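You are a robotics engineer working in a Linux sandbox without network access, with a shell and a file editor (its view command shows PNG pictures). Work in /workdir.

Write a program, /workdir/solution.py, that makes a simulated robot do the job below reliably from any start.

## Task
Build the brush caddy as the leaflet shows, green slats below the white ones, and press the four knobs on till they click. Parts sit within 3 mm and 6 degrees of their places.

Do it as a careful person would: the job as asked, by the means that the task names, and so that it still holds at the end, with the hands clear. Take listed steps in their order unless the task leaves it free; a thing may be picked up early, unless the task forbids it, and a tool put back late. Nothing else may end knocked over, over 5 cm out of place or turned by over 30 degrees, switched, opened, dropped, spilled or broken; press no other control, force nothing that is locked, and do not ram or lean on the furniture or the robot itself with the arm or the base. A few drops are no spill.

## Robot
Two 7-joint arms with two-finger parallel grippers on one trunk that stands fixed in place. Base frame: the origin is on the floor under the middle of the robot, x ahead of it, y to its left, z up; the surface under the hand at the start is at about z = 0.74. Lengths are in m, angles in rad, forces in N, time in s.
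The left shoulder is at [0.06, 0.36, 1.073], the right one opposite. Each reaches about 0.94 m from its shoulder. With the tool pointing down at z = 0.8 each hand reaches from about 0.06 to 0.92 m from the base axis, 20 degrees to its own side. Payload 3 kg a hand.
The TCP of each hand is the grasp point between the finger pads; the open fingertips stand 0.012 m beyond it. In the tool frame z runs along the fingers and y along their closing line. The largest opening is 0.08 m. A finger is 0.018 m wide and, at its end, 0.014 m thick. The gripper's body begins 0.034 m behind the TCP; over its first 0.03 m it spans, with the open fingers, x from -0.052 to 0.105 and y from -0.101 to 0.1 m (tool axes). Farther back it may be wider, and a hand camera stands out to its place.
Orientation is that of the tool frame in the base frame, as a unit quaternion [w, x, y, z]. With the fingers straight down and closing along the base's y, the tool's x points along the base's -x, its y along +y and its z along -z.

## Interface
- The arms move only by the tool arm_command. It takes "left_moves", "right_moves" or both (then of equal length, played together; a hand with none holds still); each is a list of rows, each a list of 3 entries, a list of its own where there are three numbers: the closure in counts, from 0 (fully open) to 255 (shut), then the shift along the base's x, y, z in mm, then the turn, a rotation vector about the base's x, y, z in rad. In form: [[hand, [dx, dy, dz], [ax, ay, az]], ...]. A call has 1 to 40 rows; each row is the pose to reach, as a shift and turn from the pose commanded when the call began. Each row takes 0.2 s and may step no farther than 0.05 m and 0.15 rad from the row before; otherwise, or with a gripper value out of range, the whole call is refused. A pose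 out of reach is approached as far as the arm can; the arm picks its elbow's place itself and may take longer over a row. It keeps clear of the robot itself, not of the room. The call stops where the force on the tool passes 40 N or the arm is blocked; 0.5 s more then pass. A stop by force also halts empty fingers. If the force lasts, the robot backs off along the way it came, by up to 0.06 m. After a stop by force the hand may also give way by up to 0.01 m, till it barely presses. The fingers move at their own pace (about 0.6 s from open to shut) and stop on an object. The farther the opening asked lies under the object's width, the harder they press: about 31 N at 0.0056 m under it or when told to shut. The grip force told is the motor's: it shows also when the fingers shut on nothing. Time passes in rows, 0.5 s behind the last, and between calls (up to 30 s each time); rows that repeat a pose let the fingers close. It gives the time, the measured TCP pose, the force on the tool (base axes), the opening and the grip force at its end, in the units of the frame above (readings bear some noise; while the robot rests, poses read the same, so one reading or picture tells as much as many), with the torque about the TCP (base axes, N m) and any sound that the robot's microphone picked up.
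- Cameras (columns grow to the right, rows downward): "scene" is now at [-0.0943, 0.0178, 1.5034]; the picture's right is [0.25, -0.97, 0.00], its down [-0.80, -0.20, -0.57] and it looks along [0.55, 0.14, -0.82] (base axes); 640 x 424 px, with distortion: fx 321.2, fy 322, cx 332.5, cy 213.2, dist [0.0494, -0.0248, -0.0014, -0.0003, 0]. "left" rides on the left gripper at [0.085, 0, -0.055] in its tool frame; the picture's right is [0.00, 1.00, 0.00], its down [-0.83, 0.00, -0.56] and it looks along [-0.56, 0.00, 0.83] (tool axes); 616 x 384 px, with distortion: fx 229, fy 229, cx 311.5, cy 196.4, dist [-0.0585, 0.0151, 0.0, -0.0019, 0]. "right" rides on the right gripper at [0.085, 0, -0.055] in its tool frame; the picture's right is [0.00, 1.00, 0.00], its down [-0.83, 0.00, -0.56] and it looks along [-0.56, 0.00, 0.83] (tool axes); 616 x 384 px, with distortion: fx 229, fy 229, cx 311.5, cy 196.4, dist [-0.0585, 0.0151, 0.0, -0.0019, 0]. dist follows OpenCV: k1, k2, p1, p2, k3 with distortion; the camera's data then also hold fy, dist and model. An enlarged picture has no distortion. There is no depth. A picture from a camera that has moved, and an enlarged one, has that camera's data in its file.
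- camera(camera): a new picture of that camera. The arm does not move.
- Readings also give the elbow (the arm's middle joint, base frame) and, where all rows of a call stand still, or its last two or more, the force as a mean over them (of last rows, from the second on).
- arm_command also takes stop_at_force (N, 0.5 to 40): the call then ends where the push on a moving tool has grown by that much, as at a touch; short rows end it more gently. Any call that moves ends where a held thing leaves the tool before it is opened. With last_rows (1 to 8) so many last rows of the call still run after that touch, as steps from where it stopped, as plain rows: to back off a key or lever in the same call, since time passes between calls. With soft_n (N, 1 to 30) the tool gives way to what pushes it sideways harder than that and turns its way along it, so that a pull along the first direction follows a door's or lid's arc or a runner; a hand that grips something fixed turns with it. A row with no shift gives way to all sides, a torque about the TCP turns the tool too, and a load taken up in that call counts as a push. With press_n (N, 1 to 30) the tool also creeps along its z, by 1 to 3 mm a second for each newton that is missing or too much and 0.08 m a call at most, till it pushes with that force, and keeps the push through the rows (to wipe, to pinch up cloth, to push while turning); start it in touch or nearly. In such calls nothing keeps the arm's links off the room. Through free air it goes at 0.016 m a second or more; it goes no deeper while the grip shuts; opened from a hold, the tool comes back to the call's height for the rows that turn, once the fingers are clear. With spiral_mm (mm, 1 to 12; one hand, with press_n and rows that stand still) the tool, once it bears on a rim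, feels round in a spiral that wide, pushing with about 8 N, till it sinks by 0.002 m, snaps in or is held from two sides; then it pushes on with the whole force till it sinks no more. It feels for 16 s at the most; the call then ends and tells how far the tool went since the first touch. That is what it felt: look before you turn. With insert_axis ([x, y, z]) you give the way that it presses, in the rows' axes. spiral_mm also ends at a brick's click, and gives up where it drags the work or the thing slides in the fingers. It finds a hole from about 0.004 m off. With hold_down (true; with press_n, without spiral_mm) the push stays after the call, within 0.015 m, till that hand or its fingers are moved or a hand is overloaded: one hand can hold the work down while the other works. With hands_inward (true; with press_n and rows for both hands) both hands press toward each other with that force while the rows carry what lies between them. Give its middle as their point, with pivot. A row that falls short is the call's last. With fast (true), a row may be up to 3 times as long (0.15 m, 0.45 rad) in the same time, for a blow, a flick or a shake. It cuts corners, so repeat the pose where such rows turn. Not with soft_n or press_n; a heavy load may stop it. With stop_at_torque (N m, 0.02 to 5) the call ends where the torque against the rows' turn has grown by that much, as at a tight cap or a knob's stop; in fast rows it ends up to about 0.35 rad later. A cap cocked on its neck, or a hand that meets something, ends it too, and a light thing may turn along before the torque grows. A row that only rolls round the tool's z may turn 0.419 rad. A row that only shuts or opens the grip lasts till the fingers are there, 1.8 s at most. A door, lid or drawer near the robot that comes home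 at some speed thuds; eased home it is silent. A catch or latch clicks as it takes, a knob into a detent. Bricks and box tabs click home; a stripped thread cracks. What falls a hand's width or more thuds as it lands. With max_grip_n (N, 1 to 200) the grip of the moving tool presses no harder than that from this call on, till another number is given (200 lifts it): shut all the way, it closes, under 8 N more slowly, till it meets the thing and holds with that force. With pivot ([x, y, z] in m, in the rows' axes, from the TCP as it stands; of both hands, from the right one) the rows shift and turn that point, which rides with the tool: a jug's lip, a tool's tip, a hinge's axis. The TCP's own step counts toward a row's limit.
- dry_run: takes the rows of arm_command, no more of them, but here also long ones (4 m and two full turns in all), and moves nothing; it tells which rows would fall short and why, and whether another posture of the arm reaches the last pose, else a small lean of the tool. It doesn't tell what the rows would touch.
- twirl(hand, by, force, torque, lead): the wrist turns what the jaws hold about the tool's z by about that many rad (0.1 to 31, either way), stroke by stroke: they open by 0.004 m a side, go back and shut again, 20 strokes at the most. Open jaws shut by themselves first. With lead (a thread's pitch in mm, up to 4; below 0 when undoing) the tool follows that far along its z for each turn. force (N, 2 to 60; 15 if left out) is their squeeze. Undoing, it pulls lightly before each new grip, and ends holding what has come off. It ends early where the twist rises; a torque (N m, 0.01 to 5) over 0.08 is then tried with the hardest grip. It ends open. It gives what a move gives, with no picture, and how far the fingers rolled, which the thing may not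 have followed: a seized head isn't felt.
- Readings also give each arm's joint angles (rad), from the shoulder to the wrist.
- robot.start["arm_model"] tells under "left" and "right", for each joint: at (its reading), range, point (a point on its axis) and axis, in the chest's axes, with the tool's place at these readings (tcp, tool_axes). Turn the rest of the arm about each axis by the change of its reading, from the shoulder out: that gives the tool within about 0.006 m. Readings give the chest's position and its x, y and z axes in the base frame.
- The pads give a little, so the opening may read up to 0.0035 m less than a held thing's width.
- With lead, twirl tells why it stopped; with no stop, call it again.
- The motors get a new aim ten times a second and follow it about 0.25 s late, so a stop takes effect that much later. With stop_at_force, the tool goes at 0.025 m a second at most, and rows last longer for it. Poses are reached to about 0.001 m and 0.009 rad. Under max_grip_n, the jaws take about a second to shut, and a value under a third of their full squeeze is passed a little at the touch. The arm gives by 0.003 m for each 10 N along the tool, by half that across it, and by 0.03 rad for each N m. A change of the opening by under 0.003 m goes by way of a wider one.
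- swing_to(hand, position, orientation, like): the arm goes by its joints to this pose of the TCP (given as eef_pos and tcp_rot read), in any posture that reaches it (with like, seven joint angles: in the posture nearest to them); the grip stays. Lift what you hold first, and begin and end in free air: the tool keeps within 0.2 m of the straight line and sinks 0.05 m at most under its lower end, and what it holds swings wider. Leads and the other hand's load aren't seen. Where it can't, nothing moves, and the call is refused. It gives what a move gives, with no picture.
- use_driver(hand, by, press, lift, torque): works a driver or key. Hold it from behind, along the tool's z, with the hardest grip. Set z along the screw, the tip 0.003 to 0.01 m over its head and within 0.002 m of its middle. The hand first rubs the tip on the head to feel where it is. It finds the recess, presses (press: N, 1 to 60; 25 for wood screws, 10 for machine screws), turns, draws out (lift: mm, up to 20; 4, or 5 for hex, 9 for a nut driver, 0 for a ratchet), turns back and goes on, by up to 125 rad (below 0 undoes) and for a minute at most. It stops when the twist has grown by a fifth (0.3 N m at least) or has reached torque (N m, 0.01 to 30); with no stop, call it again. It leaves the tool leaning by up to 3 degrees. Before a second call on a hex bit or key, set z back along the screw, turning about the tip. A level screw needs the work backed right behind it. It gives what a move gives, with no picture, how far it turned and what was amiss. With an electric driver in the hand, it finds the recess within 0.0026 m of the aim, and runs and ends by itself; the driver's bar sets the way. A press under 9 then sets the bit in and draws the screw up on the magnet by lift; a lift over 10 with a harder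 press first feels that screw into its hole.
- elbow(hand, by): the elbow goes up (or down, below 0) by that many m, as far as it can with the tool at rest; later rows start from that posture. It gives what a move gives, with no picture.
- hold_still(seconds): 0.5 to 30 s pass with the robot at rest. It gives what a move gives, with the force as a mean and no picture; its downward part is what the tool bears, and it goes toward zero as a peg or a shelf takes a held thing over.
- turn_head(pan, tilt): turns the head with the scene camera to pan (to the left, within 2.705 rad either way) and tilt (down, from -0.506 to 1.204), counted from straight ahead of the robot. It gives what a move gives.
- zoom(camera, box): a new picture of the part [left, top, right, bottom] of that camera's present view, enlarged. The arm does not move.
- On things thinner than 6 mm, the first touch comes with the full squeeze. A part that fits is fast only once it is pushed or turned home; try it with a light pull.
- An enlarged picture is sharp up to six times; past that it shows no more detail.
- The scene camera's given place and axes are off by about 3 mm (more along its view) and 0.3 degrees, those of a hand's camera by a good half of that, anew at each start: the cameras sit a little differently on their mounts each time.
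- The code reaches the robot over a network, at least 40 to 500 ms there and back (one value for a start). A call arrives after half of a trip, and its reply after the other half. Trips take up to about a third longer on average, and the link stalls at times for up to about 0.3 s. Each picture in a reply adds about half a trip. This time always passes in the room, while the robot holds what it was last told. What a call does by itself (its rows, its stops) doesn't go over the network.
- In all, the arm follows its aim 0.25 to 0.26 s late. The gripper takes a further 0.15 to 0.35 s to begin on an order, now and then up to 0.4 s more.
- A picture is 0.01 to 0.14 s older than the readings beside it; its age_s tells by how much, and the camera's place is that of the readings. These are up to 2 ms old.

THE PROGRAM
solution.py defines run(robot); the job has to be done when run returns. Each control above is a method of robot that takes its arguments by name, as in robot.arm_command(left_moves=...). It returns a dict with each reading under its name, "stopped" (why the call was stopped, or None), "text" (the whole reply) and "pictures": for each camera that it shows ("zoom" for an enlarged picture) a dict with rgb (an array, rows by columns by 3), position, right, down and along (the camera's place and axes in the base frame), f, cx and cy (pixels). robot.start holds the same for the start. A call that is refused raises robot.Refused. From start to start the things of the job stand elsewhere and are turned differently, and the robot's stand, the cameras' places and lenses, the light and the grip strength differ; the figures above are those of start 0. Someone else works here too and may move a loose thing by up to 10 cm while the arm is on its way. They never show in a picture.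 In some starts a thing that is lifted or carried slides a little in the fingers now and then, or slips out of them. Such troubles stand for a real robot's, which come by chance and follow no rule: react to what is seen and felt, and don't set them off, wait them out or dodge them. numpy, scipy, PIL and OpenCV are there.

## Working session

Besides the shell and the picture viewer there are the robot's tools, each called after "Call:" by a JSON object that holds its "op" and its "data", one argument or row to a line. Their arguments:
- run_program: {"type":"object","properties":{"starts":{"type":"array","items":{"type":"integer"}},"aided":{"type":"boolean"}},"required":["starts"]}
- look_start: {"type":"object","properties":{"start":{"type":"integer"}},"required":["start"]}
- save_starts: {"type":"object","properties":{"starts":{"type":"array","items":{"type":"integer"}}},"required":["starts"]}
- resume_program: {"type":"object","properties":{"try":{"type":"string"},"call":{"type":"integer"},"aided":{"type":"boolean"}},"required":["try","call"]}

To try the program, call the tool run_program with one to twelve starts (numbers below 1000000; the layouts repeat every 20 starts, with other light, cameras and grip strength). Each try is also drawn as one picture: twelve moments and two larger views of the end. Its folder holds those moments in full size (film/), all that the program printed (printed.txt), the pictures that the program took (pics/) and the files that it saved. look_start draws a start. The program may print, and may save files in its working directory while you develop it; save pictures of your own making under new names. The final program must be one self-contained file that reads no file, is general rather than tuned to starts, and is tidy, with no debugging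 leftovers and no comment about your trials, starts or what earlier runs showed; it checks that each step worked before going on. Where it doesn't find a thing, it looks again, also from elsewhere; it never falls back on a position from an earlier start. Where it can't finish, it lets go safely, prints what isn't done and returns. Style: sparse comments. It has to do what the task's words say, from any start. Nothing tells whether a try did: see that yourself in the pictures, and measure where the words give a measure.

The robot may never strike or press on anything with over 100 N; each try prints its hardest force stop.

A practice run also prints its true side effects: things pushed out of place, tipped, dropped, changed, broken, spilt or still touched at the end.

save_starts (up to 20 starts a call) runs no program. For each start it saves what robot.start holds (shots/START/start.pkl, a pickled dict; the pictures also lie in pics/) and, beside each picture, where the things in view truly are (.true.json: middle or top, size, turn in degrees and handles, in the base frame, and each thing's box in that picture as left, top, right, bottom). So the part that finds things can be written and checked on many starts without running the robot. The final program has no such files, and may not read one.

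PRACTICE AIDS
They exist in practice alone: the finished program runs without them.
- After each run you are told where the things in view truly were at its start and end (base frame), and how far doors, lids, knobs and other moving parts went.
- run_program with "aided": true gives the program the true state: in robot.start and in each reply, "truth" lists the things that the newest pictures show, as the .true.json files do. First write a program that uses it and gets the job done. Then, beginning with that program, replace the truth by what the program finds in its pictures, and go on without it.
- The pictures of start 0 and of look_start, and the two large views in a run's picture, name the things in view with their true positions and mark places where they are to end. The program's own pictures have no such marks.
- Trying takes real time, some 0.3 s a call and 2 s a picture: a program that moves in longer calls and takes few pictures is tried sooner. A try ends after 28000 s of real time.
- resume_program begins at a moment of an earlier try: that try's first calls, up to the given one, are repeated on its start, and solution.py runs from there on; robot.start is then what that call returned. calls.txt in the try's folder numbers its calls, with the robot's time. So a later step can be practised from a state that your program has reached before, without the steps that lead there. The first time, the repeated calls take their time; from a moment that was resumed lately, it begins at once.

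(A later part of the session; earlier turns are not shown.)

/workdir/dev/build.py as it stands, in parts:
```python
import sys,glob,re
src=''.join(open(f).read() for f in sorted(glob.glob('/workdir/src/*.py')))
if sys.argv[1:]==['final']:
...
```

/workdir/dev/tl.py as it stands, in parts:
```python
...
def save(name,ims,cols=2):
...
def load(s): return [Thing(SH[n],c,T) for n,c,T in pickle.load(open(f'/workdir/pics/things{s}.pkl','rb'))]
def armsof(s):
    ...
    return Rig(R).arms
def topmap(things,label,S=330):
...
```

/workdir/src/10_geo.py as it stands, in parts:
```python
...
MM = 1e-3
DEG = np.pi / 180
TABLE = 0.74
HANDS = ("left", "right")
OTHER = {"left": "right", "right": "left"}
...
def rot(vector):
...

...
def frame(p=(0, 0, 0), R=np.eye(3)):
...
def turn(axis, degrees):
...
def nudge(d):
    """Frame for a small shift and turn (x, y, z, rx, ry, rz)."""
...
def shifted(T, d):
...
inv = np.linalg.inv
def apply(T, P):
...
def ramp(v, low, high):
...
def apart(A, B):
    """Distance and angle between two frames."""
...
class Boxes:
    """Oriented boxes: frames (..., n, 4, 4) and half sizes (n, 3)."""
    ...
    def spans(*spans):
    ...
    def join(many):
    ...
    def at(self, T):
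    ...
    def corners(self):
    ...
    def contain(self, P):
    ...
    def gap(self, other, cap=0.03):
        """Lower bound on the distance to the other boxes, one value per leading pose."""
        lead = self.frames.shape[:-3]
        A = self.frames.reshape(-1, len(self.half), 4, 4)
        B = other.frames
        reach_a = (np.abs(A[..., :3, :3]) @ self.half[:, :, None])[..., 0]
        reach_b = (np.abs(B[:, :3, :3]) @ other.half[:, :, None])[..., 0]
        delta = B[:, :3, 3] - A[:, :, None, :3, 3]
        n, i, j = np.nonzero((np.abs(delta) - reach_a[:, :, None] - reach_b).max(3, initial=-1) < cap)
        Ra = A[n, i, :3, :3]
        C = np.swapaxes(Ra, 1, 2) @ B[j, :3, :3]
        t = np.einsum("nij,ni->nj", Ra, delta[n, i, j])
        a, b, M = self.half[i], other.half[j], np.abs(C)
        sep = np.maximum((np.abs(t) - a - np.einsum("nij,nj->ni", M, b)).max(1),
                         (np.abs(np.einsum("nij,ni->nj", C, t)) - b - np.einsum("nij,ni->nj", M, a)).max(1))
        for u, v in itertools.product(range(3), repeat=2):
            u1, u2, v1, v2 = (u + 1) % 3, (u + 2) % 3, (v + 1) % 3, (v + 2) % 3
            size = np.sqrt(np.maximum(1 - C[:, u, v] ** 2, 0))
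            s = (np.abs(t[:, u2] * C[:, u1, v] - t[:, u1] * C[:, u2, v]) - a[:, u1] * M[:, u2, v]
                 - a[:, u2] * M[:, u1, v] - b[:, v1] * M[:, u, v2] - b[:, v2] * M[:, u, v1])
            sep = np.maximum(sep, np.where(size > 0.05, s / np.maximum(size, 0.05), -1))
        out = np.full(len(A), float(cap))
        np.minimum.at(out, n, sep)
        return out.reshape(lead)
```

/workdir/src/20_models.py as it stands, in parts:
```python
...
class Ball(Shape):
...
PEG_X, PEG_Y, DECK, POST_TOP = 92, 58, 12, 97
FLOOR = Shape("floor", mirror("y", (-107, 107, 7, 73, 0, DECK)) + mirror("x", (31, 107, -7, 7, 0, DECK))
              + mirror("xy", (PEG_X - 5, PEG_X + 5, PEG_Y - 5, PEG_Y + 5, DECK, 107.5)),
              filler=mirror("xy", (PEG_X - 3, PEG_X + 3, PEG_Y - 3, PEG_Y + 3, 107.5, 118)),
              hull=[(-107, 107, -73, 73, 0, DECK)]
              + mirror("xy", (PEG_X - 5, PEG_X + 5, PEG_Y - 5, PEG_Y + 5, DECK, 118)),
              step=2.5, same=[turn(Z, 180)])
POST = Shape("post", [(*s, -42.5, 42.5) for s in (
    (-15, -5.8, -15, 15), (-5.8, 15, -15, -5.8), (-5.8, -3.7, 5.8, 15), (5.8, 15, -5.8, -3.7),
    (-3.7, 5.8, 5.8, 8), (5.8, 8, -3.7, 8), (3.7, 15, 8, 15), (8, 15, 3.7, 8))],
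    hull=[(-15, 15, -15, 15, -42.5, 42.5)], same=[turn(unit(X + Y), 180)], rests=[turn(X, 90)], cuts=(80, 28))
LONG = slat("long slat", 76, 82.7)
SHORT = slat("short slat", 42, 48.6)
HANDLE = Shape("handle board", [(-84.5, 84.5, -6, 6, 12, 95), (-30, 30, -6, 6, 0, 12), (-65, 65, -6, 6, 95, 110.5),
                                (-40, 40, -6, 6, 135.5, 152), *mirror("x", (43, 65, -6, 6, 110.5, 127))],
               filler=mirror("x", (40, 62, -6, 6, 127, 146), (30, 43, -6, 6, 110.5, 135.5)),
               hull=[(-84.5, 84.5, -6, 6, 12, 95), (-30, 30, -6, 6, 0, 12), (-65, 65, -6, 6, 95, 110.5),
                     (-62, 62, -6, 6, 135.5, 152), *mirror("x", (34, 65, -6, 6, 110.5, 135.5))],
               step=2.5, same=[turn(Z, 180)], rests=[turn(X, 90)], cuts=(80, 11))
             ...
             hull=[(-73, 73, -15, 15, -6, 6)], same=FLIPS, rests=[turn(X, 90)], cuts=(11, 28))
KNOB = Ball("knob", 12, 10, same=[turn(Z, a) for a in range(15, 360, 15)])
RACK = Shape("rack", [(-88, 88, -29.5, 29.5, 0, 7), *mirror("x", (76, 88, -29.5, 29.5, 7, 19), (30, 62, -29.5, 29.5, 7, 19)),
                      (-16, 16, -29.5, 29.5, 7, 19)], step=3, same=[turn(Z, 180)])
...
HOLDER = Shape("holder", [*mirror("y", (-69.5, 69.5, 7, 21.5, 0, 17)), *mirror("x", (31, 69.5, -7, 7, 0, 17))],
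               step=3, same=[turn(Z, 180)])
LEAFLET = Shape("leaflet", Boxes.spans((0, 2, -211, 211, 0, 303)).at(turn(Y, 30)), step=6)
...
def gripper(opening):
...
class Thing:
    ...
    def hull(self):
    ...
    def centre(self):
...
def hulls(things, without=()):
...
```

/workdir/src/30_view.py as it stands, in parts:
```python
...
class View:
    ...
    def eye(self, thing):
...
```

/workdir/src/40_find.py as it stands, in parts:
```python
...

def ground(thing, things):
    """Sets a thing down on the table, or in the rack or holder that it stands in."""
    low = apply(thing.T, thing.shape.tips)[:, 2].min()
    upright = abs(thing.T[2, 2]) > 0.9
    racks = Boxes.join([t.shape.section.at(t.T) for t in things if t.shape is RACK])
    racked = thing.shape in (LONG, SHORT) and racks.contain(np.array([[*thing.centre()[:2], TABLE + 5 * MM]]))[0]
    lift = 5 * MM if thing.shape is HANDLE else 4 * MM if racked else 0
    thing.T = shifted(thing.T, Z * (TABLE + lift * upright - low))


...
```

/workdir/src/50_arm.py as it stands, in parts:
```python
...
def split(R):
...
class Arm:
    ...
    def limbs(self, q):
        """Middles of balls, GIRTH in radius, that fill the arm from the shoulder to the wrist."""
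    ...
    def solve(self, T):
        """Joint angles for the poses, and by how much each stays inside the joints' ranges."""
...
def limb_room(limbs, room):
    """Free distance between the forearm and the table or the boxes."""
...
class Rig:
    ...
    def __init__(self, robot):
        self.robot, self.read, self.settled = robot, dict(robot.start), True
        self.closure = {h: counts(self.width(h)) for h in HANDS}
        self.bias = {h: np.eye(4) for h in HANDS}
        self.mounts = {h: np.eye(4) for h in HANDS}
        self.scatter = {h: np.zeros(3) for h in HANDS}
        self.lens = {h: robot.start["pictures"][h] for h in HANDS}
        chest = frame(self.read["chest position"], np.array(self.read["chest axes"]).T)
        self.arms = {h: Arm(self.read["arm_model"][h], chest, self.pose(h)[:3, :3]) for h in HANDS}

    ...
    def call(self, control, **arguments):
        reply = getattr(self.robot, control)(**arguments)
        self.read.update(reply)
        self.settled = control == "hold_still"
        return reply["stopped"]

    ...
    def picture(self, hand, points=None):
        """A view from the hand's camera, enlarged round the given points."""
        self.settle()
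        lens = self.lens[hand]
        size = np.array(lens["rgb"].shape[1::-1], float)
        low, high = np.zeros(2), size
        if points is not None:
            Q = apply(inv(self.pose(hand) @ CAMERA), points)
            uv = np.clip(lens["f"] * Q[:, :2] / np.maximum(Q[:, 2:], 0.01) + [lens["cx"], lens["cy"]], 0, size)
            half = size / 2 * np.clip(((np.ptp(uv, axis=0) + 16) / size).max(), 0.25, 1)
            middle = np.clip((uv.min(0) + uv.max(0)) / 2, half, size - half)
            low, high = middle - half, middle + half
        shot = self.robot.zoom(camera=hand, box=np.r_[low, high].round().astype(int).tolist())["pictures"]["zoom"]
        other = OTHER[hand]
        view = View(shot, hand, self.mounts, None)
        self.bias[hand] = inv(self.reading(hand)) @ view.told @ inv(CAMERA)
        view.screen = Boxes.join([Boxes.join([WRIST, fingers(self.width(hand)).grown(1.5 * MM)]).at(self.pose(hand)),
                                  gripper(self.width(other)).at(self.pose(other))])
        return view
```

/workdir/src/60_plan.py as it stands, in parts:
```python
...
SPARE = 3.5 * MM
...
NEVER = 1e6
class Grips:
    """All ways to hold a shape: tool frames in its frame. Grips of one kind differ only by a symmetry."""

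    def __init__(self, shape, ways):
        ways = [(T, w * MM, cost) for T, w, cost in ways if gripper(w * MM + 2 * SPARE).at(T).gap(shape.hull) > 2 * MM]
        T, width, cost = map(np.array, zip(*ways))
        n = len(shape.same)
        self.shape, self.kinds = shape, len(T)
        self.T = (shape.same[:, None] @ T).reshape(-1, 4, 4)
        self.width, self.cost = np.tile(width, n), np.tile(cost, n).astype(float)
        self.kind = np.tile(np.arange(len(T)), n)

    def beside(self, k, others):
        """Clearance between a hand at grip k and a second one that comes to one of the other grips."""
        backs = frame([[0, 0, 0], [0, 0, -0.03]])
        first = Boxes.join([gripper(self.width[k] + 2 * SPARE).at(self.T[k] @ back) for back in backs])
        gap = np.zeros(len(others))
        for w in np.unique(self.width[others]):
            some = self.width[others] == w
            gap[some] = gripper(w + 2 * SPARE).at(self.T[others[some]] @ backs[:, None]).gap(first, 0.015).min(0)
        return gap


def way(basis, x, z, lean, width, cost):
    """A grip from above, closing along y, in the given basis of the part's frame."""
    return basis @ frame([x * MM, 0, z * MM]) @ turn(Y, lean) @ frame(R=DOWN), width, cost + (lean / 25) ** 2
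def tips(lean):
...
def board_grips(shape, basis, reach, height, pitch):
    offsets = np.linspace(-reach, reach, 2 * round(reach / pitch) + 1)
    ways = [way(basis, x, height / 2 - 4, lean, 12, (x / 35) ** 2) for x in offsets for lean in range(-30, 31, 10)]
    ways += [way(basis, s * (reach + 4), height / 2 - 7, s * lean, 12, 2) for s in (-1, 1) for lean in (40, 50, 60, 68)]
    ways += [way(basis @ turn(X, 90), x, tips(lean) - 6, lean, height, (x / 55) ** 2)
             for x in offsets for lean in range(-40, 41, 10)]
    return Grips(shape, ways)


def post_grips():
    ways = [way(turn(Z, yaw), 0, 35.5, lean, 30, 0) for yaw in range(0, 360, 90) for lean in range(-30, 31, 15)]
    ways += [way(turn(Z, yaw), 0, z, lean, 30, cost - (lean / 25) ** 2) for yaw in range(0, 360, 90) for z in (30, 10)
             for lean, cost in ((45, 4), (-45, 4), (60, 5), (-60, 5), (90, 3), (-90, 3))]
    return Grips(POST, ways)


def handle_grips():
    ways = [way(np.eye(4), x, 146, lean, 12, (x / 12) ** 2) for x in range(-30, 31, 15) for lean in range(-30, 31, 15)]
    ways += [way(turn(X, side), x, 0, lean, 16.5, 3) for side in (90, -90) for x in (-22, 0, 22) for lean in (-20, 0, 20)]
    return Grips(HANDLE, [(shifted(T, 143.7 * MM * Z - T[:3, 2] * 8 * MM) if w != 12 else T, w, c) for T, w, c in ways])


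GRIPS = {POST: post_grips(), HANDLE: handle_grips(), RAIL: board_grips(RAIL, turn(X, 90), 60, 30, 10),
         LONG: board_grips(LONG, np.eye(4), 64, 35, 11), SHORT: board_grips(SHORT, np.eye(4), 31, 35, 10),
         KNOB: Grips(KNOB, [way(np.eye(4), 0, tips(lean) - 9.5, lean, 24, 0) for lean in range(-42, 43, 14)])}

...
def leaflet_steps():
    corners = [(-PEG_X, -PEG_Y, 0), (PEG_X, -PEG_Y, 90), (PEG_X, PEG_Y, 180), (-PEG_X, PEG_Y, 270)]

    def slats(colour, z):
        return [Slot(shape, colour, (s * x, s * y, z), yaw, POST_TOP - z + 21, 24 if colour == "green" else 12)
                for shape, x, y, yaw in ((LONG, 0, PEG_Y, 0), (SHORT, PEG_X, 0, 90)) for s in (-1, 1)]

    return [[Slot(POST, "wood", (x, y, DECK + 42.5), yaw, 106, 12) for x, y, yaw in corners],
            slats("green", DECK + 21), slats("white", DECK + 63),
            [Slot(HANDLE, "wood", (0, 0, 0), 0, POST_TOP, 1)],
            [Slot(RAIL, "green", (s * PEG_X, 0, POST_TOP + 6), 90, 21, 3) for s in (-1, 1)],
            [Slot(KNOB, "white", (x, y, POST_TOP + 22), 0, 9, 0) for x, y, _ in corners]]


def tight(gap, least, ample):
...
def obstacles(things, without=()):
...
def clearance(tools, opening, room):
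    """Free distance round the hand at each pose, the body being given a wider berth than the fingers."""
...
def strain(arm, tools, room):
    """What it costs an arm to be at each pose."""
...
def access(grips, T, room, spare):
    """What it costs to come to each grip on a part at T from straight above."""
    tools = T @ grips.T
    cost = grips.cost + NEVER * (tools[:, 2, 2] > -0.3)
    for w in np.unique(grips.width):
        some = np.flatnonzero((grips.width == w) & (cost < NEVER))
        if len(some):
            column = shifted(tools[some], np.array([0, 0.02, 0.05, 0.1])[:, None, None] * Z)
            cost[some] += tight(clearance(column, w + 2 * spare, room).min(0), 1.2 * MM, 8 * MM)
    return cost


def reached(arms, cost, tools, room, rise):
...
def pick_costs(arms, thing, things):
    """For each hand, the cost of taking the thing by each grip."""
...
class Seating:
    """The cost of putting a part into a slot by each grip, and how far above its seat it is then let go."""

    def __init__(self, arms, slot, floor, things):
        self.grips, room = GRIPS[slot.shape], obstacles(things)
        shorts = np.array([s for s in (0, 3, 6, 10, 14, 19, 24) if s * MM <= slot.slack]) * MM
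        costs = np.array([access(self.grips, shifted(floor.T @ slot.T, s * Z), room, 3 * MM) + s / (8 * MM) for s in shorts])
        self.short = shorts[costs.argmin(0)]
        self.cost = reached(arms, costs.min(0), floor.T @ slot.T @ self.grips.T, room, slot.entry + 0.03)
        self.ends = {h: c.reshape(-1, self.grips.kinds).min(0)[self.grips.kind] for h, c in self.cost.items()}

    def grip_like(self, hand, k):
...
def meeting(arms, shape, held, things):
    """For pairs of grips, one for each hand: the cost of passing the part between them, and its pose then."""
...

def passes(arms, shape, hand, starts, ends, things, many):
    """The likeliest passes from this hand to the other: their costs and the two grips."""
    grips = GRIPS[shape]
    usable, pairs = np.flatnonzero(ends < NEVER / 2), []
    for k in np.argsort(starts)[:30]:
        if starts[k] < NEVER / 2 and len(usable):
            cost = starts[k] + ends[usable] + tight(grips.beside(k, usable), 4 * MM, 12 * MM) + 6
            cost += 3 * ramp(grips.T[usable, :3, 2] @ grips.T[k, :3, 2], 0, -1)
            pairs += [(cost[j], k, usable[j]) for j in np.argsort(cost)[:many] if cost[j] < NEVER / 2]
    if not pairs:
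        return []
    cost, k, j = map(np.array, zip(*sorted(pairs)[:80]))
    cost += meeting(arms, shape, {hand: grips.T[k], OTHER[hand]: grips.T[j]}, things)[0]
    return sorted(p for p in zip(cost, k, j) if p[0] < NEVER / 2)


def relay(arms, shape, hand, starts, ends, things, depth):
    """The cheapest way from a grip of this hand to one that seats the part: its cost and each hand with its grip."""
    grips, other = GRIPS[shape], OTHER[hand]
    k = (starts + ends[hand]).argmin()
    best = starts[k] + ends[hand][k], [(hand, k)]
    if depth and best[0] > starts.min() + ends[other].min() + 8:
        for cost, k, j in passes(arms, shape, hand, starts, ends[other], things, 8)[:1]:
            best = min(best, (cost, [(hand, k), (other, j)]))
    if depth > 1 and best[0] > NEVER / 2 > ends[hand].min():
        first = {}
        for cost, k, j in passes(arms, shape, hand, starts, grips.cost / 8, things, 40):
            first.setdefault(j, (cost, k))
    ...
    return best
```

```bash
cd /workdir && cp -r src /tmp/src_v1 && python3 - <<'E'
import re
def sub(f,a,b,n=1):
    s=open(f).read(); assert s.count(a)>=1,(f,a); open(f,'w').write(s.replace(a,b) if n==0 else s.replace(a,b,n))
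sub('src/20_models.py','KNOB = Ball("knob", 12, 10,','KNOB = Ball("knob", 12.3, 9.2,')
sub('src/10_geo.py','''        A = self.frames.reshape(-1, len(self.half), 4, 4)
        B = other.frames
        reach_a = (np.abs(A[..., :3, :3]) @ self.half[:, :, None])[..., 0]
        reach_b = (np.abs(B[:, :3, :3]) @ other.half[:, :, None])[..., 0]
        delta = B[:, :3, 3] - A[:, :, None, :3, 3]
        n, i, j = np.nonzero((np.abs(delta) - reach_a[:, :, None] - reach_b).max(3, initial=-1) < cap)
        Ra = A[n, i, :3, :3]
        C = np.swapaxes(Ra, 1, 2) @ B[j, :3, :3]
        t = np.einsum("nij,ni->nj", Ra, delta[n, i, j])
''','''        A, B = self.frames.reshape(-1, len(self.half), 4, 4), other.frames
        if len(A) > 500:
            return np.concatenate([Boxes(A[k:k + 500], self.half).gap(other, cap) for k in range(0, len(A), 500)]).reshape(lead)
        reach_a = (np.abs(A[..., :3, :3]) @ self.half[:, :, None])[..., 0]
        reach_b = (np.abs(B[:, :3, :3]) @ other.half[:, :, None])[..., 0] + cap
        close = True
        for k in range(3):
            close = close & (np.abs(A[:, :, None, k, 3] - B[:, k, 3]) < reach_a[:, :, None, k] + reach_b[:, k])
        n, i, j = np.nonzero(close)
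        Ra = A[n, i, :3, :3]
        C = np.swapaxes(Ra, 1, 2) @ B[j, :3, :3]
        t = np.einsum("nij,ni->nj", Ra, B[j, :3, 3] - A[n, i, :3, 3])
''')
sub('src/60_plan.py','''    def __init__(self, shape, ways):
        ways = [(T, w * MM, cost) for T, w, cost in ways if gripper(w * MM + 2 * SPARE).at(T).gap(shape.hull) > 2 * MM]
        T, width, cost = map(np.array, zip(*ways))
        n = len(shape.same)
        self.shape, self.kinds = shape, len(T)
        self.T = (shape.same[:, None] @ T).reshape(-1, 4, 4)
        self.width, self.cost = np.tile(width, n), np.tile(cost, n).astype(float)
        self.kind = np.tile(np.arange(len(T)), n)
''','''    def __init__(self, shape, ways):
        T, width, cost = map(np.array, zip(*ways))
        n = len(shape.same)
        self.shape, self.ways, self.kinds = shape, ways, len(T)
        self.T = (shape.same[:, None] @ T).reshape(-1, 4, 4)
        self.width, self.cost = np.tile(width * MM, n), np.tile(cost, n).astype(float)
        self.kind = np.tile(np.arange(len(T)), n)
        self.give = np.zeros(len(self.T))

    @staticmethod
    def fitting(shape, ways):
        return Grips(shape, [w for w in ways if gripper(w[1] * MM + 2 * SPARE).at(w[0]).gap(shape.hull) > 2 * MM])

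    def besides(self, T):
        """These grips with, as the first, one that a hand already has."""
        grips = Grips(self.shape, [(T, self.width[self.nearest(T)] / MM, 0), *self.ways])
        grips.give[grips.kind == 0] = 1.5 * MM
        return grips

    def nearest(self, T):
        return (np.abs(self.T - T)[:, :3] * [1, 1, 1, 20]).sum((1, 2)).argmin()
''')
sub('src/60_plan.py','return Grips(shape, ways)','return Grips.fitting(shape, ways)')
sub('src/60_plan.py','return Grips(POST, ways)','return Grips.fitting(POST, ways)')
sub('src/60_plan.py','return Grips(HANDLE, [','return Grips.fitting(HANDLE, [')
sub('src/60_plan.py','tips(lean) - 9.5, lean, 24, 0)','tips(lean) - 9, lean, 24, 0)')
sub('src/60_plan.py','24 if colour == "green" else 12)','POST_TOP - z - 8)')
sub('src/60_plan.py','(x, y, POST_TOP + 22), 0, 9, 0)','(x, y, POST_TOP + 21.2), 0, 9, 0)')
sub('src/60_plan.py','''tight(clearance(column, w + 2 * spare, room).min(0), 1.2 * MM, 8 * MM)''','''tight(clearance(column, w + 2 * spare, room).min(0) + grips.give[some], 1.2 * MM, 8 * MM)''')
sub('src/60_plan.py','''    def __init__(self, arms, slot, floor, things):
        self.grips, room = GRIPS[slot.shape], obstacles(things)
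        shorts = np.array([s for s in (0, 3, 6, 10, 14, 19, 24) if s * MM <= slot.slack]) * MM
''','''    def __init__(self, arms, grips, slot, floor, things):
        self.grips, self.slot, room = grips, slot, obstacles(things)
        shorts = np.array([s for s in (0, 3, 6, 10, 14, 19, 24, 32, 42, 52) if s * MM <= slot.slack]) * MM
''')
sub('src/60_plan.py','''def passes(arms, shape, hand, starts, ends, things, many):
    """The likeliest passes from this hand to the other: their costs and the two grips."""
    grips = GRIPS[shape]
''','''def passes(arms, grips, hand, starts, ends, things, many):
    """The likeliest passes from this hand to the other: their costs and the two grips."""
''')
sub('src/60_plan.py','tight(grips.beside(k, usable), 4 * MM','tight(grips.beside(k, usable) + grips.give[k], 4 * MM')
sub('src/60_plan.py','cost += meeting(arms, shape, {','cost += meeting(arms, grips.shape, {')
sub('src/60_plan.py','def relay(arms, shape, hand,','def relay(arms, grips, hand,')
sub('src/60_plan.py','    grips, other = GRIPS[shape], OTHER[hand]\n','    other = OTHER[hand]\n')
sub('src/60_plan.py','passes(arms, shape,','passes(arms, grips,',0)
sub('src/50_arm.py','''        self.read.update(reply)
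''','''        self.read.update(reply)
        self.heard += str(reply.get("heard", ""))
''')
sub('src/50_arm.py','''self.robot, self.read, self.settled = robot, dict(robot.start), True''','''self.robot, self.read, self.settled, self.heard = robot, dict(robot.start), True, ""''')
E
cat > src/65_drag.py <<'E'


def cheapest(arms, grips, starts, seatings, things):
    """Of all ways from the given starts (thing, hand, cost by grip) into a slot: (cost, chain, thing, seating) or None."""
    bounds = [(costs.min() + min(e.min() for e in seating.ends.values()), thing, hand, costs, seating)
              for thing, hand, costs in starts for seating in seatings]
    best = None
    for depth in (1, 2):
        for bound, thing, hand, costs, seating in sorted(bounds, key=lambda b: b[0]):
            if bound < (best[0] - 2 if best else NEVER / 2):
                cost, chain = relay(arms, grips, hand, costs, seating.ends, [t for t in things if t is not thing], depth)
                if cost < (best[0] if best else NEVER / 2):
                    best = cost, chain, thing, seating
        if best:
            return best
    return None


# ---------------------------------------------------------------- sliding a part out of a tight spot

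def inside(outline, P):
    """Which points lie within a convex outline."""
    edge, to = np.roll(outline, -1, 0) - outline, P[..., None, :2] - outline
    return (edge[:, 0] * to[..., 1] >= edge[:, 1] * to[..., 0]).all(-1)


def level_frame(thing):
    """A level frame on top of a thing, with x along its length."""
    length = thing.T[:3, 2 if thing.shape is POST and abs(thing.T[2, 2]) < 0.7 else 0]
    top = thing.shape.solid.at(thing.T).corners()[0, :, 2].max()
    return frame([*thing.centre()[:2], top], rot(Z * np.arctan2(length[1], length[0])))


def touches(shape):
    """Ways to set the fingertips on a part: tool frames in its level frame, with their costs."""
    reach = 0.55 * shape.radius
    ways = [(turn(Z, yaw), x, lean, cost) for x in (0, -reach, reach) for yaw, cost in
            ((90, 0), (270, 0), (45, 4), (135, 4), (225, 4), (315, 4), (0, 5), (180, 5)) for lean in (0, -15, 15, -28, 28, -42, 42, -53, 53)]
    tools = [shifted(way(basis, 0, tips(lean) - 1.8, lean, 0, 0)[0], x * X) for basis, x, lean, _ in ways]
    return np.array(tools), np.array([cost + 2 * abs(x) / reach + (lean / 25) ** 2 for _, x, lean, cost in ways])


def strokes(racked):
    steps = np.arange(1, 25)[:, None]
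    if racked:
        return nudge(np.array([steps * [s * 2 * MM, 0, 0, 0, 0, 0] for s in (-1, 1)]))
    ways = [(np.cos(a) * 0.01, np.sin(a) * 0.01, 0, 0, 0, spin * DEG) for a in np.arange(16) * np.pi / 8 for spin in (0, -4, 4)]
    return nudge(np.array([steps * w for w in ways + [(0, 0, 0, 0, 0, s * 4 * DEG) for s in (-1, 1)]]))


class Slide:
    """Searches for a few straight strokes, with the fingertips on top of a part, after which it can be taken."""

    def __init__(self, arms, thing, things, outline):
        self.arms, self.thing, self.outline = arms, thing, outline
        self.start = level_frame(thing)
        self.part = inv(self.start) @ thing.T
        self.rack = rack_of(thing, things)
        self.room = obstacles(things, [thing])
        self.walls = obstacles(things, [thing, self.rack])
        self.least = min(4 * MM, thing.hull().gap(self.walls) - 0.5 * MM)
        self.touches, self.effort = touches(thing.shape)
        self.strokes = strokes(self.rack)
        grips = GRIPS[thing.shape]
        usable = np.flatnonzero(access(grips, thing.T, Boxes.spans(), SPARE) < NEVER / 2)
        if self.rack:
            usable = usable[np.abs(grips.T[usable, 0, 3]) > 0.6 * thing.shape.radius]
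        usable = usable[np.linspace(0, len(usable) - 1, 40).astype(int)]
        self.grips, self.opening = self.part @ grips.T[usable], np.median(grips.width[usable]) + 2 * SPARE

    def handy(self, L):
        """Up to a dozen ways (hand, touch, cost) to bear on the part there."""
        column = shifted(L @ self.touches, np.array([0, 0.03, 0.08])[:, None, None] * Z)
        cost = self.effort + tight(clearance(column, PRESSING, self.room).min(0), 2 * MM, 8 * MM)
        costs = reached(self.arms, cost, L @ self.touches, self.room, 0.08)
        best = np.minimum(*costs.values())
        order = [k for k in np.argsort(best) if best[k] < NEVER / 2]
        return [(min(HANDS, key=lambda h: costs[h][k]), k, best[k]) for k in order[:6] + order[6::len(order) // 6 + 1]]

    def onward(self, cost, L, legs):
        """Where one more stroke can bring the part."""
        ways, path = self.handy(L), L @ self.strokes
        if not ways:
            return
        free = inside(self.outline, path[..., :3, 3]) & (self.thing.shape.hull.at(path @ self.part).gap(self.walls, 0.005) > self.least)
        if self.rack:
            free &= np.abs(apply(inv(self.rack.T), path[..., :3, 3])[..., 1]) < 0.022
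        free = np.logical_and.accumulate(free, 1)
        roomy = np.zeros(free.shape + (len(ways),), bool)
        roomy[free] = clearance(path[free][:, None] @ self.touches[[k for _, k, _ in ways]], PRESSING, self.room) > 2 * MM
        effort = np.where(np.logical_and.accumulate(roomy, 1), [c for _, _, c in ways], NEVER)
        for i, j in np.argwhere(effort.min(2) < NEVER):
            hand, k, more = ways[effort[i, j].argmin()]
            far, angle = apart(L, path[i, j])
            last = j + 1 == free.shape[1] or effort[i, j + 1].min() >= NEVER
            yield cost + 4 + more / 2 + far / 0.025 + angle * 3, path[i, j], legs + [(hand, self.touches[k], path[i, j])], last or j % 6 == 5

    def takeable(self, nodes):
        """Those of the places where some grip has room, the best first."""
        places = np.array([L for _, L, _, _ in nodes])
        gaps = clearance(shifted(places[:, None] @ self.grips, np.array([0, 0.04])[:, None, None, None] * Z), self.opening, self.room).min(0)
        cost = [n[0] for n in nodes] + tight(gaps.max(1), 2 * MM, 10 * MM) * 2 + 6 * ramp((gaps > 6 * MM).sum(1), 6, 0)
        return [(cost[k], *nodes[k][1:3]) for k in np.argsort(cost) if cost[k] < NEVER / 2]

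    def search(self, works):
        """The cost and the strokes (hand, touch, level frame reached) to a pose that works, or None."""
        def cell(L, size):
            return tuple(np.r_[L[:2, 3] / size, L[:2, 0] * 0.05 / size].round())

        fringe, tried, spread = [(0, self.start, [])], set(), set()
        for _ in range(1 if self.rack else 3):
            nodes = sorted((n for node in fringe for n in self.onward(*node)), key=lambda n: n[0])
            fresh = [n for n in nodes if (key := cell(n[1], 0.002 if self.rack else 0.012)) not in tried and not tried.add(key)]
            for k in range(0, len(fresh), 400):
                for cost, L, legs in self.takeable(fresh[k:k + 400])[:24:3]:
                    reach = [strain(self.arms[hand], (goal @ touch)[None], self.room) for hand, touch, goal in legs]
                    if np.max(reach) < NEVER / 2 and works(L @ self.part):
                        return cost, legs
            fringe = [n[:3] for n in nodes if n[3] and (key := cell(n[1], 0.03)) not in spread and not spread.add(key)][:50]
        return None


PRESSING = 0.02
E
python3 - <<'E'
def sub(f,a,b,n=1):
    s=open(f).read(); assert s.count(a)>=1,(f,a); open(f,'w').write(s.replace(a,b) if n==0 else s.replace(a,b,n))
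sub('/workdir/src/40_find.py','''def ground(thing, things):
    """Sets a thing down on the table, or in the rack or holder that it stands in."""
    low = apply(thing.T, thing.shape.tips)[:, 2].min()
    upright = abs(thing.T[2, 2]) > 0.9
    racks = Boxes.join([t.shape.section.at(t.T) for t in things if t.shape is RACK])
    racked = thing.shape in (LONG, SHORT) and racks.contain(np.array([[*thing.centre()[:2], TABLE + 5 * MM]]))[0]
    lift = 5 * MM if thing.shape is HANDLE else 4 * MM if racked else 0
    thing.T = shifted(thing.T, Z * (TABLE + lift * upright - low))
''','''def rack_of(thing, things):
    foot = np.array([[*thing.centre()[:2], TABLE + 5 * MM]])
    racks = [t for t in things if t.shape is RACK and t.shape.section.at(t.T).contain(foot)[0]]
    return racks[0] if racks and thing.shape in (LONG, SHORT) and abs(thing.T[2, 2]) > 0.9 else None


def ground(thing, things):
    """Sets a thing down on the table, or in the rack or holder that it stands in."""
    low = apply(thing.T, thing.shape.tips)[:, 2].min()
    lift = 5 * MM if thing.shape is HANDLE and thing.T[2, 2] > 0.9 else 4 * MM if rack_of(thing, things) else 0
    thing.T = shifted(thing.T, Z * (TABLE + lift - low))
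''')
E
cat > dev/t12.py <<'E'
exec(open('/workdir/dev/tl.py').read())
def desc(g,k):
    T=g.T[g.kind[k]]; return f"w{g.width[k]*1000:.0f}x{T[0,3]*1000:.0f}l{np.degrees(np.arcsin(-T[0,2])):.0f}"
def outline_of(things):
    P=hulls(things).corners().reshape(-1,3)[:,:2]; return cv2.convexHull(P.astype(np.float32))[:,0].astype(float)
for s in map(int,sys.argv[1:]):
    arms=armsof(s); things=load(s); outline=outline_of(things)
    for t in things:
        if t.shape is KNOB: ground(t,things)
    floor=[t for t in things if t.shape is FLOOR][0]; placed=[]; t0=time.time(); out=[]; ims=[]
    for step in leaflet_steps():
        while any(not sl.thing for sl in step):
            op=[x for x in step if not x.thing]; plan=None
            for shape in dict.fromkeys(x.shape for x in op):
                g=GRIPS[shape]; seats=[Seating(arms,g,sl,floor,things) for sl in op if sl.shape is shape]
                parts=[t for t in things if t not in placed and (t.shape,t.colour)==(shape,op[0].colour)]
                st=lambda ts:[(t,h,c) for t in ts for h,c in pick_costs(arms,t,things).items()]
                plan=cheapest(arms,g,st(parts),seats,things)
                if plan: break
            if not plan:
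                for t in parts:
                    def works(T):
                        old,t.T=t.T,T; p=cheapest(arms,g,st([t]),seats,things); t.T=old; return p
                    t1=time.time(); S=Slide(arms,t,things,outline); r=S.search(works)
                    if r:
                        out.append(f"DRAG {t} {t.centre()[:2].round(2)} c{r[0]:.0f} {time.time()-t1:.0f}s "+' '.join(f"{h[0]}{((L-A)[:2,3]*1000).round()}{np.degrees(apart(A,L)[1]):.0f}" for (h,_,L),A in zip(r[1],[S.start]+[l[2] for l in r[1]])))
                        t.T=r[1][-1][2]@S.part; plan=works(t.T); break
                    out.append(f"NODRAG {t} {t.centre()[:2].round(2)} {time.time()-t1:.0f}s"); ims.append(topmap(things,f'{s} {t}',500))
            if not plan:
                t,sl=parts[0],seats[0].slot; out.append(f"FAIL {t} place{[min(99,round(seats[0].ends[h].min())) for h in HANDS]}")
            else:
                c,ch,t,seat=plan; sl=seat.slot
                if len(ch)>2 or c>18 or (len(ch)==1 and c>10): out.append(f"{t} {c:.1f} "+'>'.join(h[0]+desc(g,k) for h,k in ch)+f" s{seat.short[seat.grip_like(*ch[-1])]*1000:.0f}")
            sl.thing=t; t.T=floor.T@sl.T; placed.append(t)
    if ims: save(f'fail{s}',ims[:2])
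    print(s,round(time.time()-t0),'s', ' | '.join(out),flush=True)
E
export OMP_NUM_THREADS=1 OPENBLAS_NUM_THREADS=1; (timeout 560 python3 dev/t12.py 40 41 42 43 44 45 46 47 48 49 > /tmp/o1 2>&1 &) ; timeout 560 python3 dev/t12.py 50 51 52 53 54 55 56 57 58 59 > /tmp/o2 2>&1; cat /tmp/o1 /tmp/o2
```

```text
Traceback (most recent call last):
  File "/workdir/dev/t12.py", line 24, in <module>
    t1=time.time(); S=Slide(arms,t,things,outline); r=S.search(works)
                      ~~~~~^^^^^^^^^^^^^^^^^^^^^^^
  File "/workdir/src/65_drag.py", line 63, in __init__
    self.strokes = strokes(self.rack)
                   ~~~~~~~^^^^^^^^^^^
  File "/workdir/src/65_drag.py", line 48, in strokes
    return nudge(np.array([steps * w for w in ways + [(0, 0, 0, 0, 0, s * 4 * DEG) for s in (-1, 1)]]))
  File "/workdir/src/10_geo.py", line 45, in nudge
    return frame(d[..., :3], rot(d[..., 3:]))
                             ~~~^^^^^^^^^^^^
  File "/workdir/src/10_geo.py", line 24, in rot
    return Rotation.from_rotvec(vector).as_matrix()
           ~~~~~~~~~~~~~~~~~~~~^^^^^^^^
  File "scipy/spatial/transform/_rotation.pyx", line 1280, in scipy.spatial.transform._rotation.Rotation.from_rotvec
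ValueError: Expected `rot_vec` to have shape (3,) or (N, 3), got (50, 24, 3)
Traceback (most recent call last):
  File "/workdir/dev/t12.py", line 24, in <module>
    t1=time.time(); S=Slide(arms,t,things,outline); r=S.search(works)
                      ~~~~~^^^^^^^^^^^^^^^^^^^^^^^
  File "/workdir/src/65_drag.py", line 63, in __init__
    self.strokes = strokes(self.rack)
                   ~~~~~~~^^^^^^^^^^^
  File "/workdir/src/65_drag.py", line 48, in strokes
    return nudge(np.array([steps * w for w in ways + [(0, 0, 0, 0, 0, s * 4 * DEG) for s in (-1, 1)]]))
  File "/workdir/src/10_geo.py", line 45, in nudge
    return frame(d[..., :3], rot(d[..., 3:]))
                             ~~~^^^^^^^^^^^^
  File "/workdir/src/10_geo.py", line 24, in rot
    return Rotation.from_rotvec(vector).as_matrix()
           ~~~~~~~~~~~~~~~~~~~~^^^^^^^^
  File "scipy/spatial/transform/_rotation.pyx", line 1280, in scipy.spatial.transform._rotation.Rotation.from_rotvec
ValueError: Expected `rot_vec` to have shape (3,) or (N, 3), got (50, 24, 3)
```

```bash
cd /workdir && cat > dev/sub.py <<'E'
def sub(f,a,b,n=1):
    f=[g for g in __import__('glob').glob('/workdir/src/*.py')+__import__('glob').glob('/workdir/dev/*.py') if g.split('/')[-1].startswith(f)][0]
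    s=open(f).read(); assert s.count(a)>=1,(f,a); assert n==0 or s.count(a)==1,('many',f,a)
    open(f,'w').write(s.replace(a,b))
E
python3 - <<'E'
exec(open('/workdir/dev/sub.py').read())
sub('10','''    return Rotation.from_rotvec(vector).as_matrix()''','''    return Rotation.from_rotvec(np.reshape(vector, (-1, 3))).as_matrix().reshape(np.shape(vector) + (3,))''')
E
export OMP_NUM_THREADS=1 OPENBLAS_NUM_THREADS=1; (timeout 560 python3 dev/t12.py 40 41 42 43 44 45 46 47 48 49 > /tmp/o1 2>&1 &) ; timeout 560 python3 dev/t12.py 50 51 52 53 54 55 56 57 58 59 > /tmp/o2 2>&1; sleep 15; cat /tmp/o1 /tmp/o2
```

```text
40 19 s DRAG green short slat [0.6  0.19] c9 1s l[22. 33.]16 | green short slat 23.0 lw35x0l10>rw12x31l20 s52 | DRAG white long slat [0.46 0.32] c11 1s l[60.  5.]0 | DRAG white long slat [0.48 0.45] c12 0s l[  0. -10.]0 | DRAG top rail [0.28 0.38] c6 0s r[ 8. -5.]0
41 18 s NODRAG white long slat [0.8  0.29] 0s | FAIL white long slat place[0, 0]
42 16 s green short slat 21.5 rw35x0l-10>lw12x-31l-20 s52 | DRAG green long slat [0.79 0.21] c8 1s l[9. 4.]0 | green long slat 19.9 lw35x-11l20>rw12x-43l-10 s19 | white long slat 13.2 lw12x64l20 s14
43 23 s DRAG top rail [0.32 0.16] c7 1s r[ 0. 60.]0
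44 19 s 
45 13 s DRAG green short slat [ 0.46 -0.04] c12 1s l[29.  8.]0 | DRAG white short slat [0.59 0.18] c13 1s l[ 74. 153.]0 | DRAG white long slat [0.22 0.27] c7 1s r[ 22. -21.]0 | DRAG top rail [0.33 0.11] c8 1s r[-66.  24.]0
46 12 s DRAG green long slat [0.69 0.3 ] c5 1s l[17. 11.]0
47 18 s NODRAG white long slat [0.52 0.38] 0s | FAIL white long slat place[0, 1]
48 22 s 
49 15 s green short slat 11.0 rw12x0l-30 s52 | white short slat 18.1 rw35x0l10>lw12x31l30 s14 | DRAG top rail [ 0.32 -0.03] c8 1s l[-60. -35.]0 | NODRAG knob [ 0.61 -0.02] 0s | FAIL knob place[3, 2]
50 17 s DRAG top rail [ 0.67 -0.01] c10 1s l[0. 0.]12
51 15 s DRAG white long slat [0.69 0.09] c15 1s l[-25.  43.]20
52 22 s DRAG white long slat [0.67 0.16] c12 1s l[85. 70.]44 | DRAG top rail [0.44 0.1 ] c9 1s r[-80.  -0.]0
53 17 s green short slat 19.5 lw35x-31l-0>rw12x-31l-10 s52 | DRAG white short slat [0.27 0.06] c5 1s r[-9.  4.]0
54 16 s 
55 17 s green short slat 18.9 lw35x0l20>rw12x-31l-20 s52 | DRAG white long slat [0.72 0.16] c15 2s l[  -9. -120.]48
56 17 s DRAG green short slat [0.7  0.09] c8 1s r[-24. -44.]0 | DRAG green long slat [0.77 0.24] c4 1s l[0. 0.]4 | DRAG white long slat [0.58 0.25] c10 0s r[-0. 12.]0
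57 19 s NODRAG white long slat [0.47 0.36] 0s | FAIL white long slat place[0, 0]
58 21 s 
59 17 s DRAG green short slat [0.66 0.02] c7 2s l[-34.  21.]0 | DRAG green long slat [0.67 0.33] c10 1s l[19. 57.]24 | DRAG white long slat [0.49 0.24] c12 1s l[-13.  15.]8
```

```bash
cd /workdir && cat > /tmp/a.py <<'E'
exec(open('/workdir/dev/tl.py').read())
def outline_of(things):
    P=hulls(things).corners().reshape(-1,3)[:,:2]; return cv2.convexHull(P.astype(np.float32))[:,0].astype(float)
for s,p in ((41,(.8,.29)),(47,(.52,.38)),(57,(.47,.36))):
    arms=armsof(s); things=load(s); t=min(things,key=lambda t:np.linalg.norm(t.centre()[:2]-p))
    things=[x for x in things if x is t or x.shape in (FLOOR,HANDLE,HOLDER,RACK,LEAFLET)]
    H=[x for x in things if x.shape is HANDLE][0]; print(s,'handle in slat frame',delta(t.T,H.T))
    S=Slide(arms,t,things,outline_of(load(s))); L=S.start
    column = shifted(L @ S.touches, np.array([0, 0.03, 0.08])[:, None, None] * Z)
    ok=clearance(column, PRESSING, S.room).min(0)>2*MM; print(' clear',ok.sum(),'handy',S.handy(L)[:3])
    for h in HANDS:
        q,play=arms[h].solve((L@S.touches)[ok]); print(' ',h,np.sort(play)[-5:],np.sort(limb_room(arms[h].limbs(q),S.room))[-5:])
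    n=list(S.onward(0,L,[])); print(len(n))
    if S.rack:
        g=GRIPS[t.shape]; print('in rack',delta(S.rack.T,t.T))
        for d in (-30,-22,0,22,30,40):
            T=t.T@frame([d*MM,0,0]); tools=T@g.T; gap=clearance(tools,.019,S.room); gap[(g.width>.02)|(tools[:,2,2]>-.3)]=-1; k=gap.argmax(); print('  ',d,gap[k]*1000,delta(np.eye(4),g.T[k]))
E
python3 /tmp/a.py
```

```text
41 handle in slat frame d[  7.5  -1.  -99.7] r[-89.4  11.9  11.9]
 clear 34 handy []
  left [0.46 0.52 0.52 0.56 0.68] [0.   0.   0.01 0.01 0.01]
  right [-1. -1. -1. -1. -1.] [0.06 0.06 0.07 0.07 0.07]
0
47 handle in slat frame d[ 30.1 -74.4 -20. ] r[ 0.  -0.   5.4]
 clear 20 handy [('left', np.int64(9), np.float64(2.1512002763732054)), ('left', np.int64(153), np.float64(3.768666598029889)), ('left', np.int64(6), np.float64(5.459075859016339))]
  left [0.29 0.3  0.3  0.53 0.65] [0.08 0.08 0.08 0.08 0.08]
  right [-1.    0.27  0.27  0.28  0.53] [0.05 0.05 0.05 0.06 0.06]
21
in rack d[67.6  2.  25. ] r[-0.   0.  90.2]
   -30 3.681506364242629 d[-64.    0.   13.5] r[180.  -0.   0.]
   -22 3.3714294914494873 d[-64.    0.   13.5] r[180.  -0.   0.]
   0 -1.2968561982937303 d[-64.    0.   13.5] r[177.3  -0.   31.3]
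   22 -3.693778674049549 d[68.   0.  10.5] r[  -0. -112.   -0.]
   30 0.7909421703701236 d[68.   0.  10.5] r[  -0. -112.   -0.]
   40 9.2346281803517 d[68.   0.  10.5] r[  -0. -120.   -0.]
57 handle in slat frame d[ 22.  -74.1 -20. ] r[   0.     0.  -169.8]
 clear 27 handy [('right', np.int64(81), np.float64(3.8953916886578313)), ('right', np.int64(82), np.float64(4.255391688657832)), ('right', np.int64(84), np.float64(5.152617119177987))]
  left [0.1  0.26 0.3  0.3  0.52] [0.07 0.07 0.07 0.07 0.07]
  right [0.46 0.48 0.54 0.58 0.59] [0.05 0.05 0.05 0.06 0.06]
21
in rack d[68.7  1.3 25. ] r[-0.   0.  89.8]
   -30 -6.897112064560479 d[-53.3   0.   13.5] r[180.  -0.   0.]
   -22 -6.499988873024103 d[-64.    0.   13.5] r[180.  -0.   0.]
   0 -15.324282025692797 d[-64.    0.   13.5] r[179.3  -0.   15.7]
   22 0.7909421726490784 d[68.   0.  10.5] r[  -0. -112.   -0.]
   30 7.988254935488028 d[68.   0.  10.5] r[  -0. -120.   -0.]
   40 10.0 d[68.   0.  10.5] r[  -0. -130.   -0.]
```

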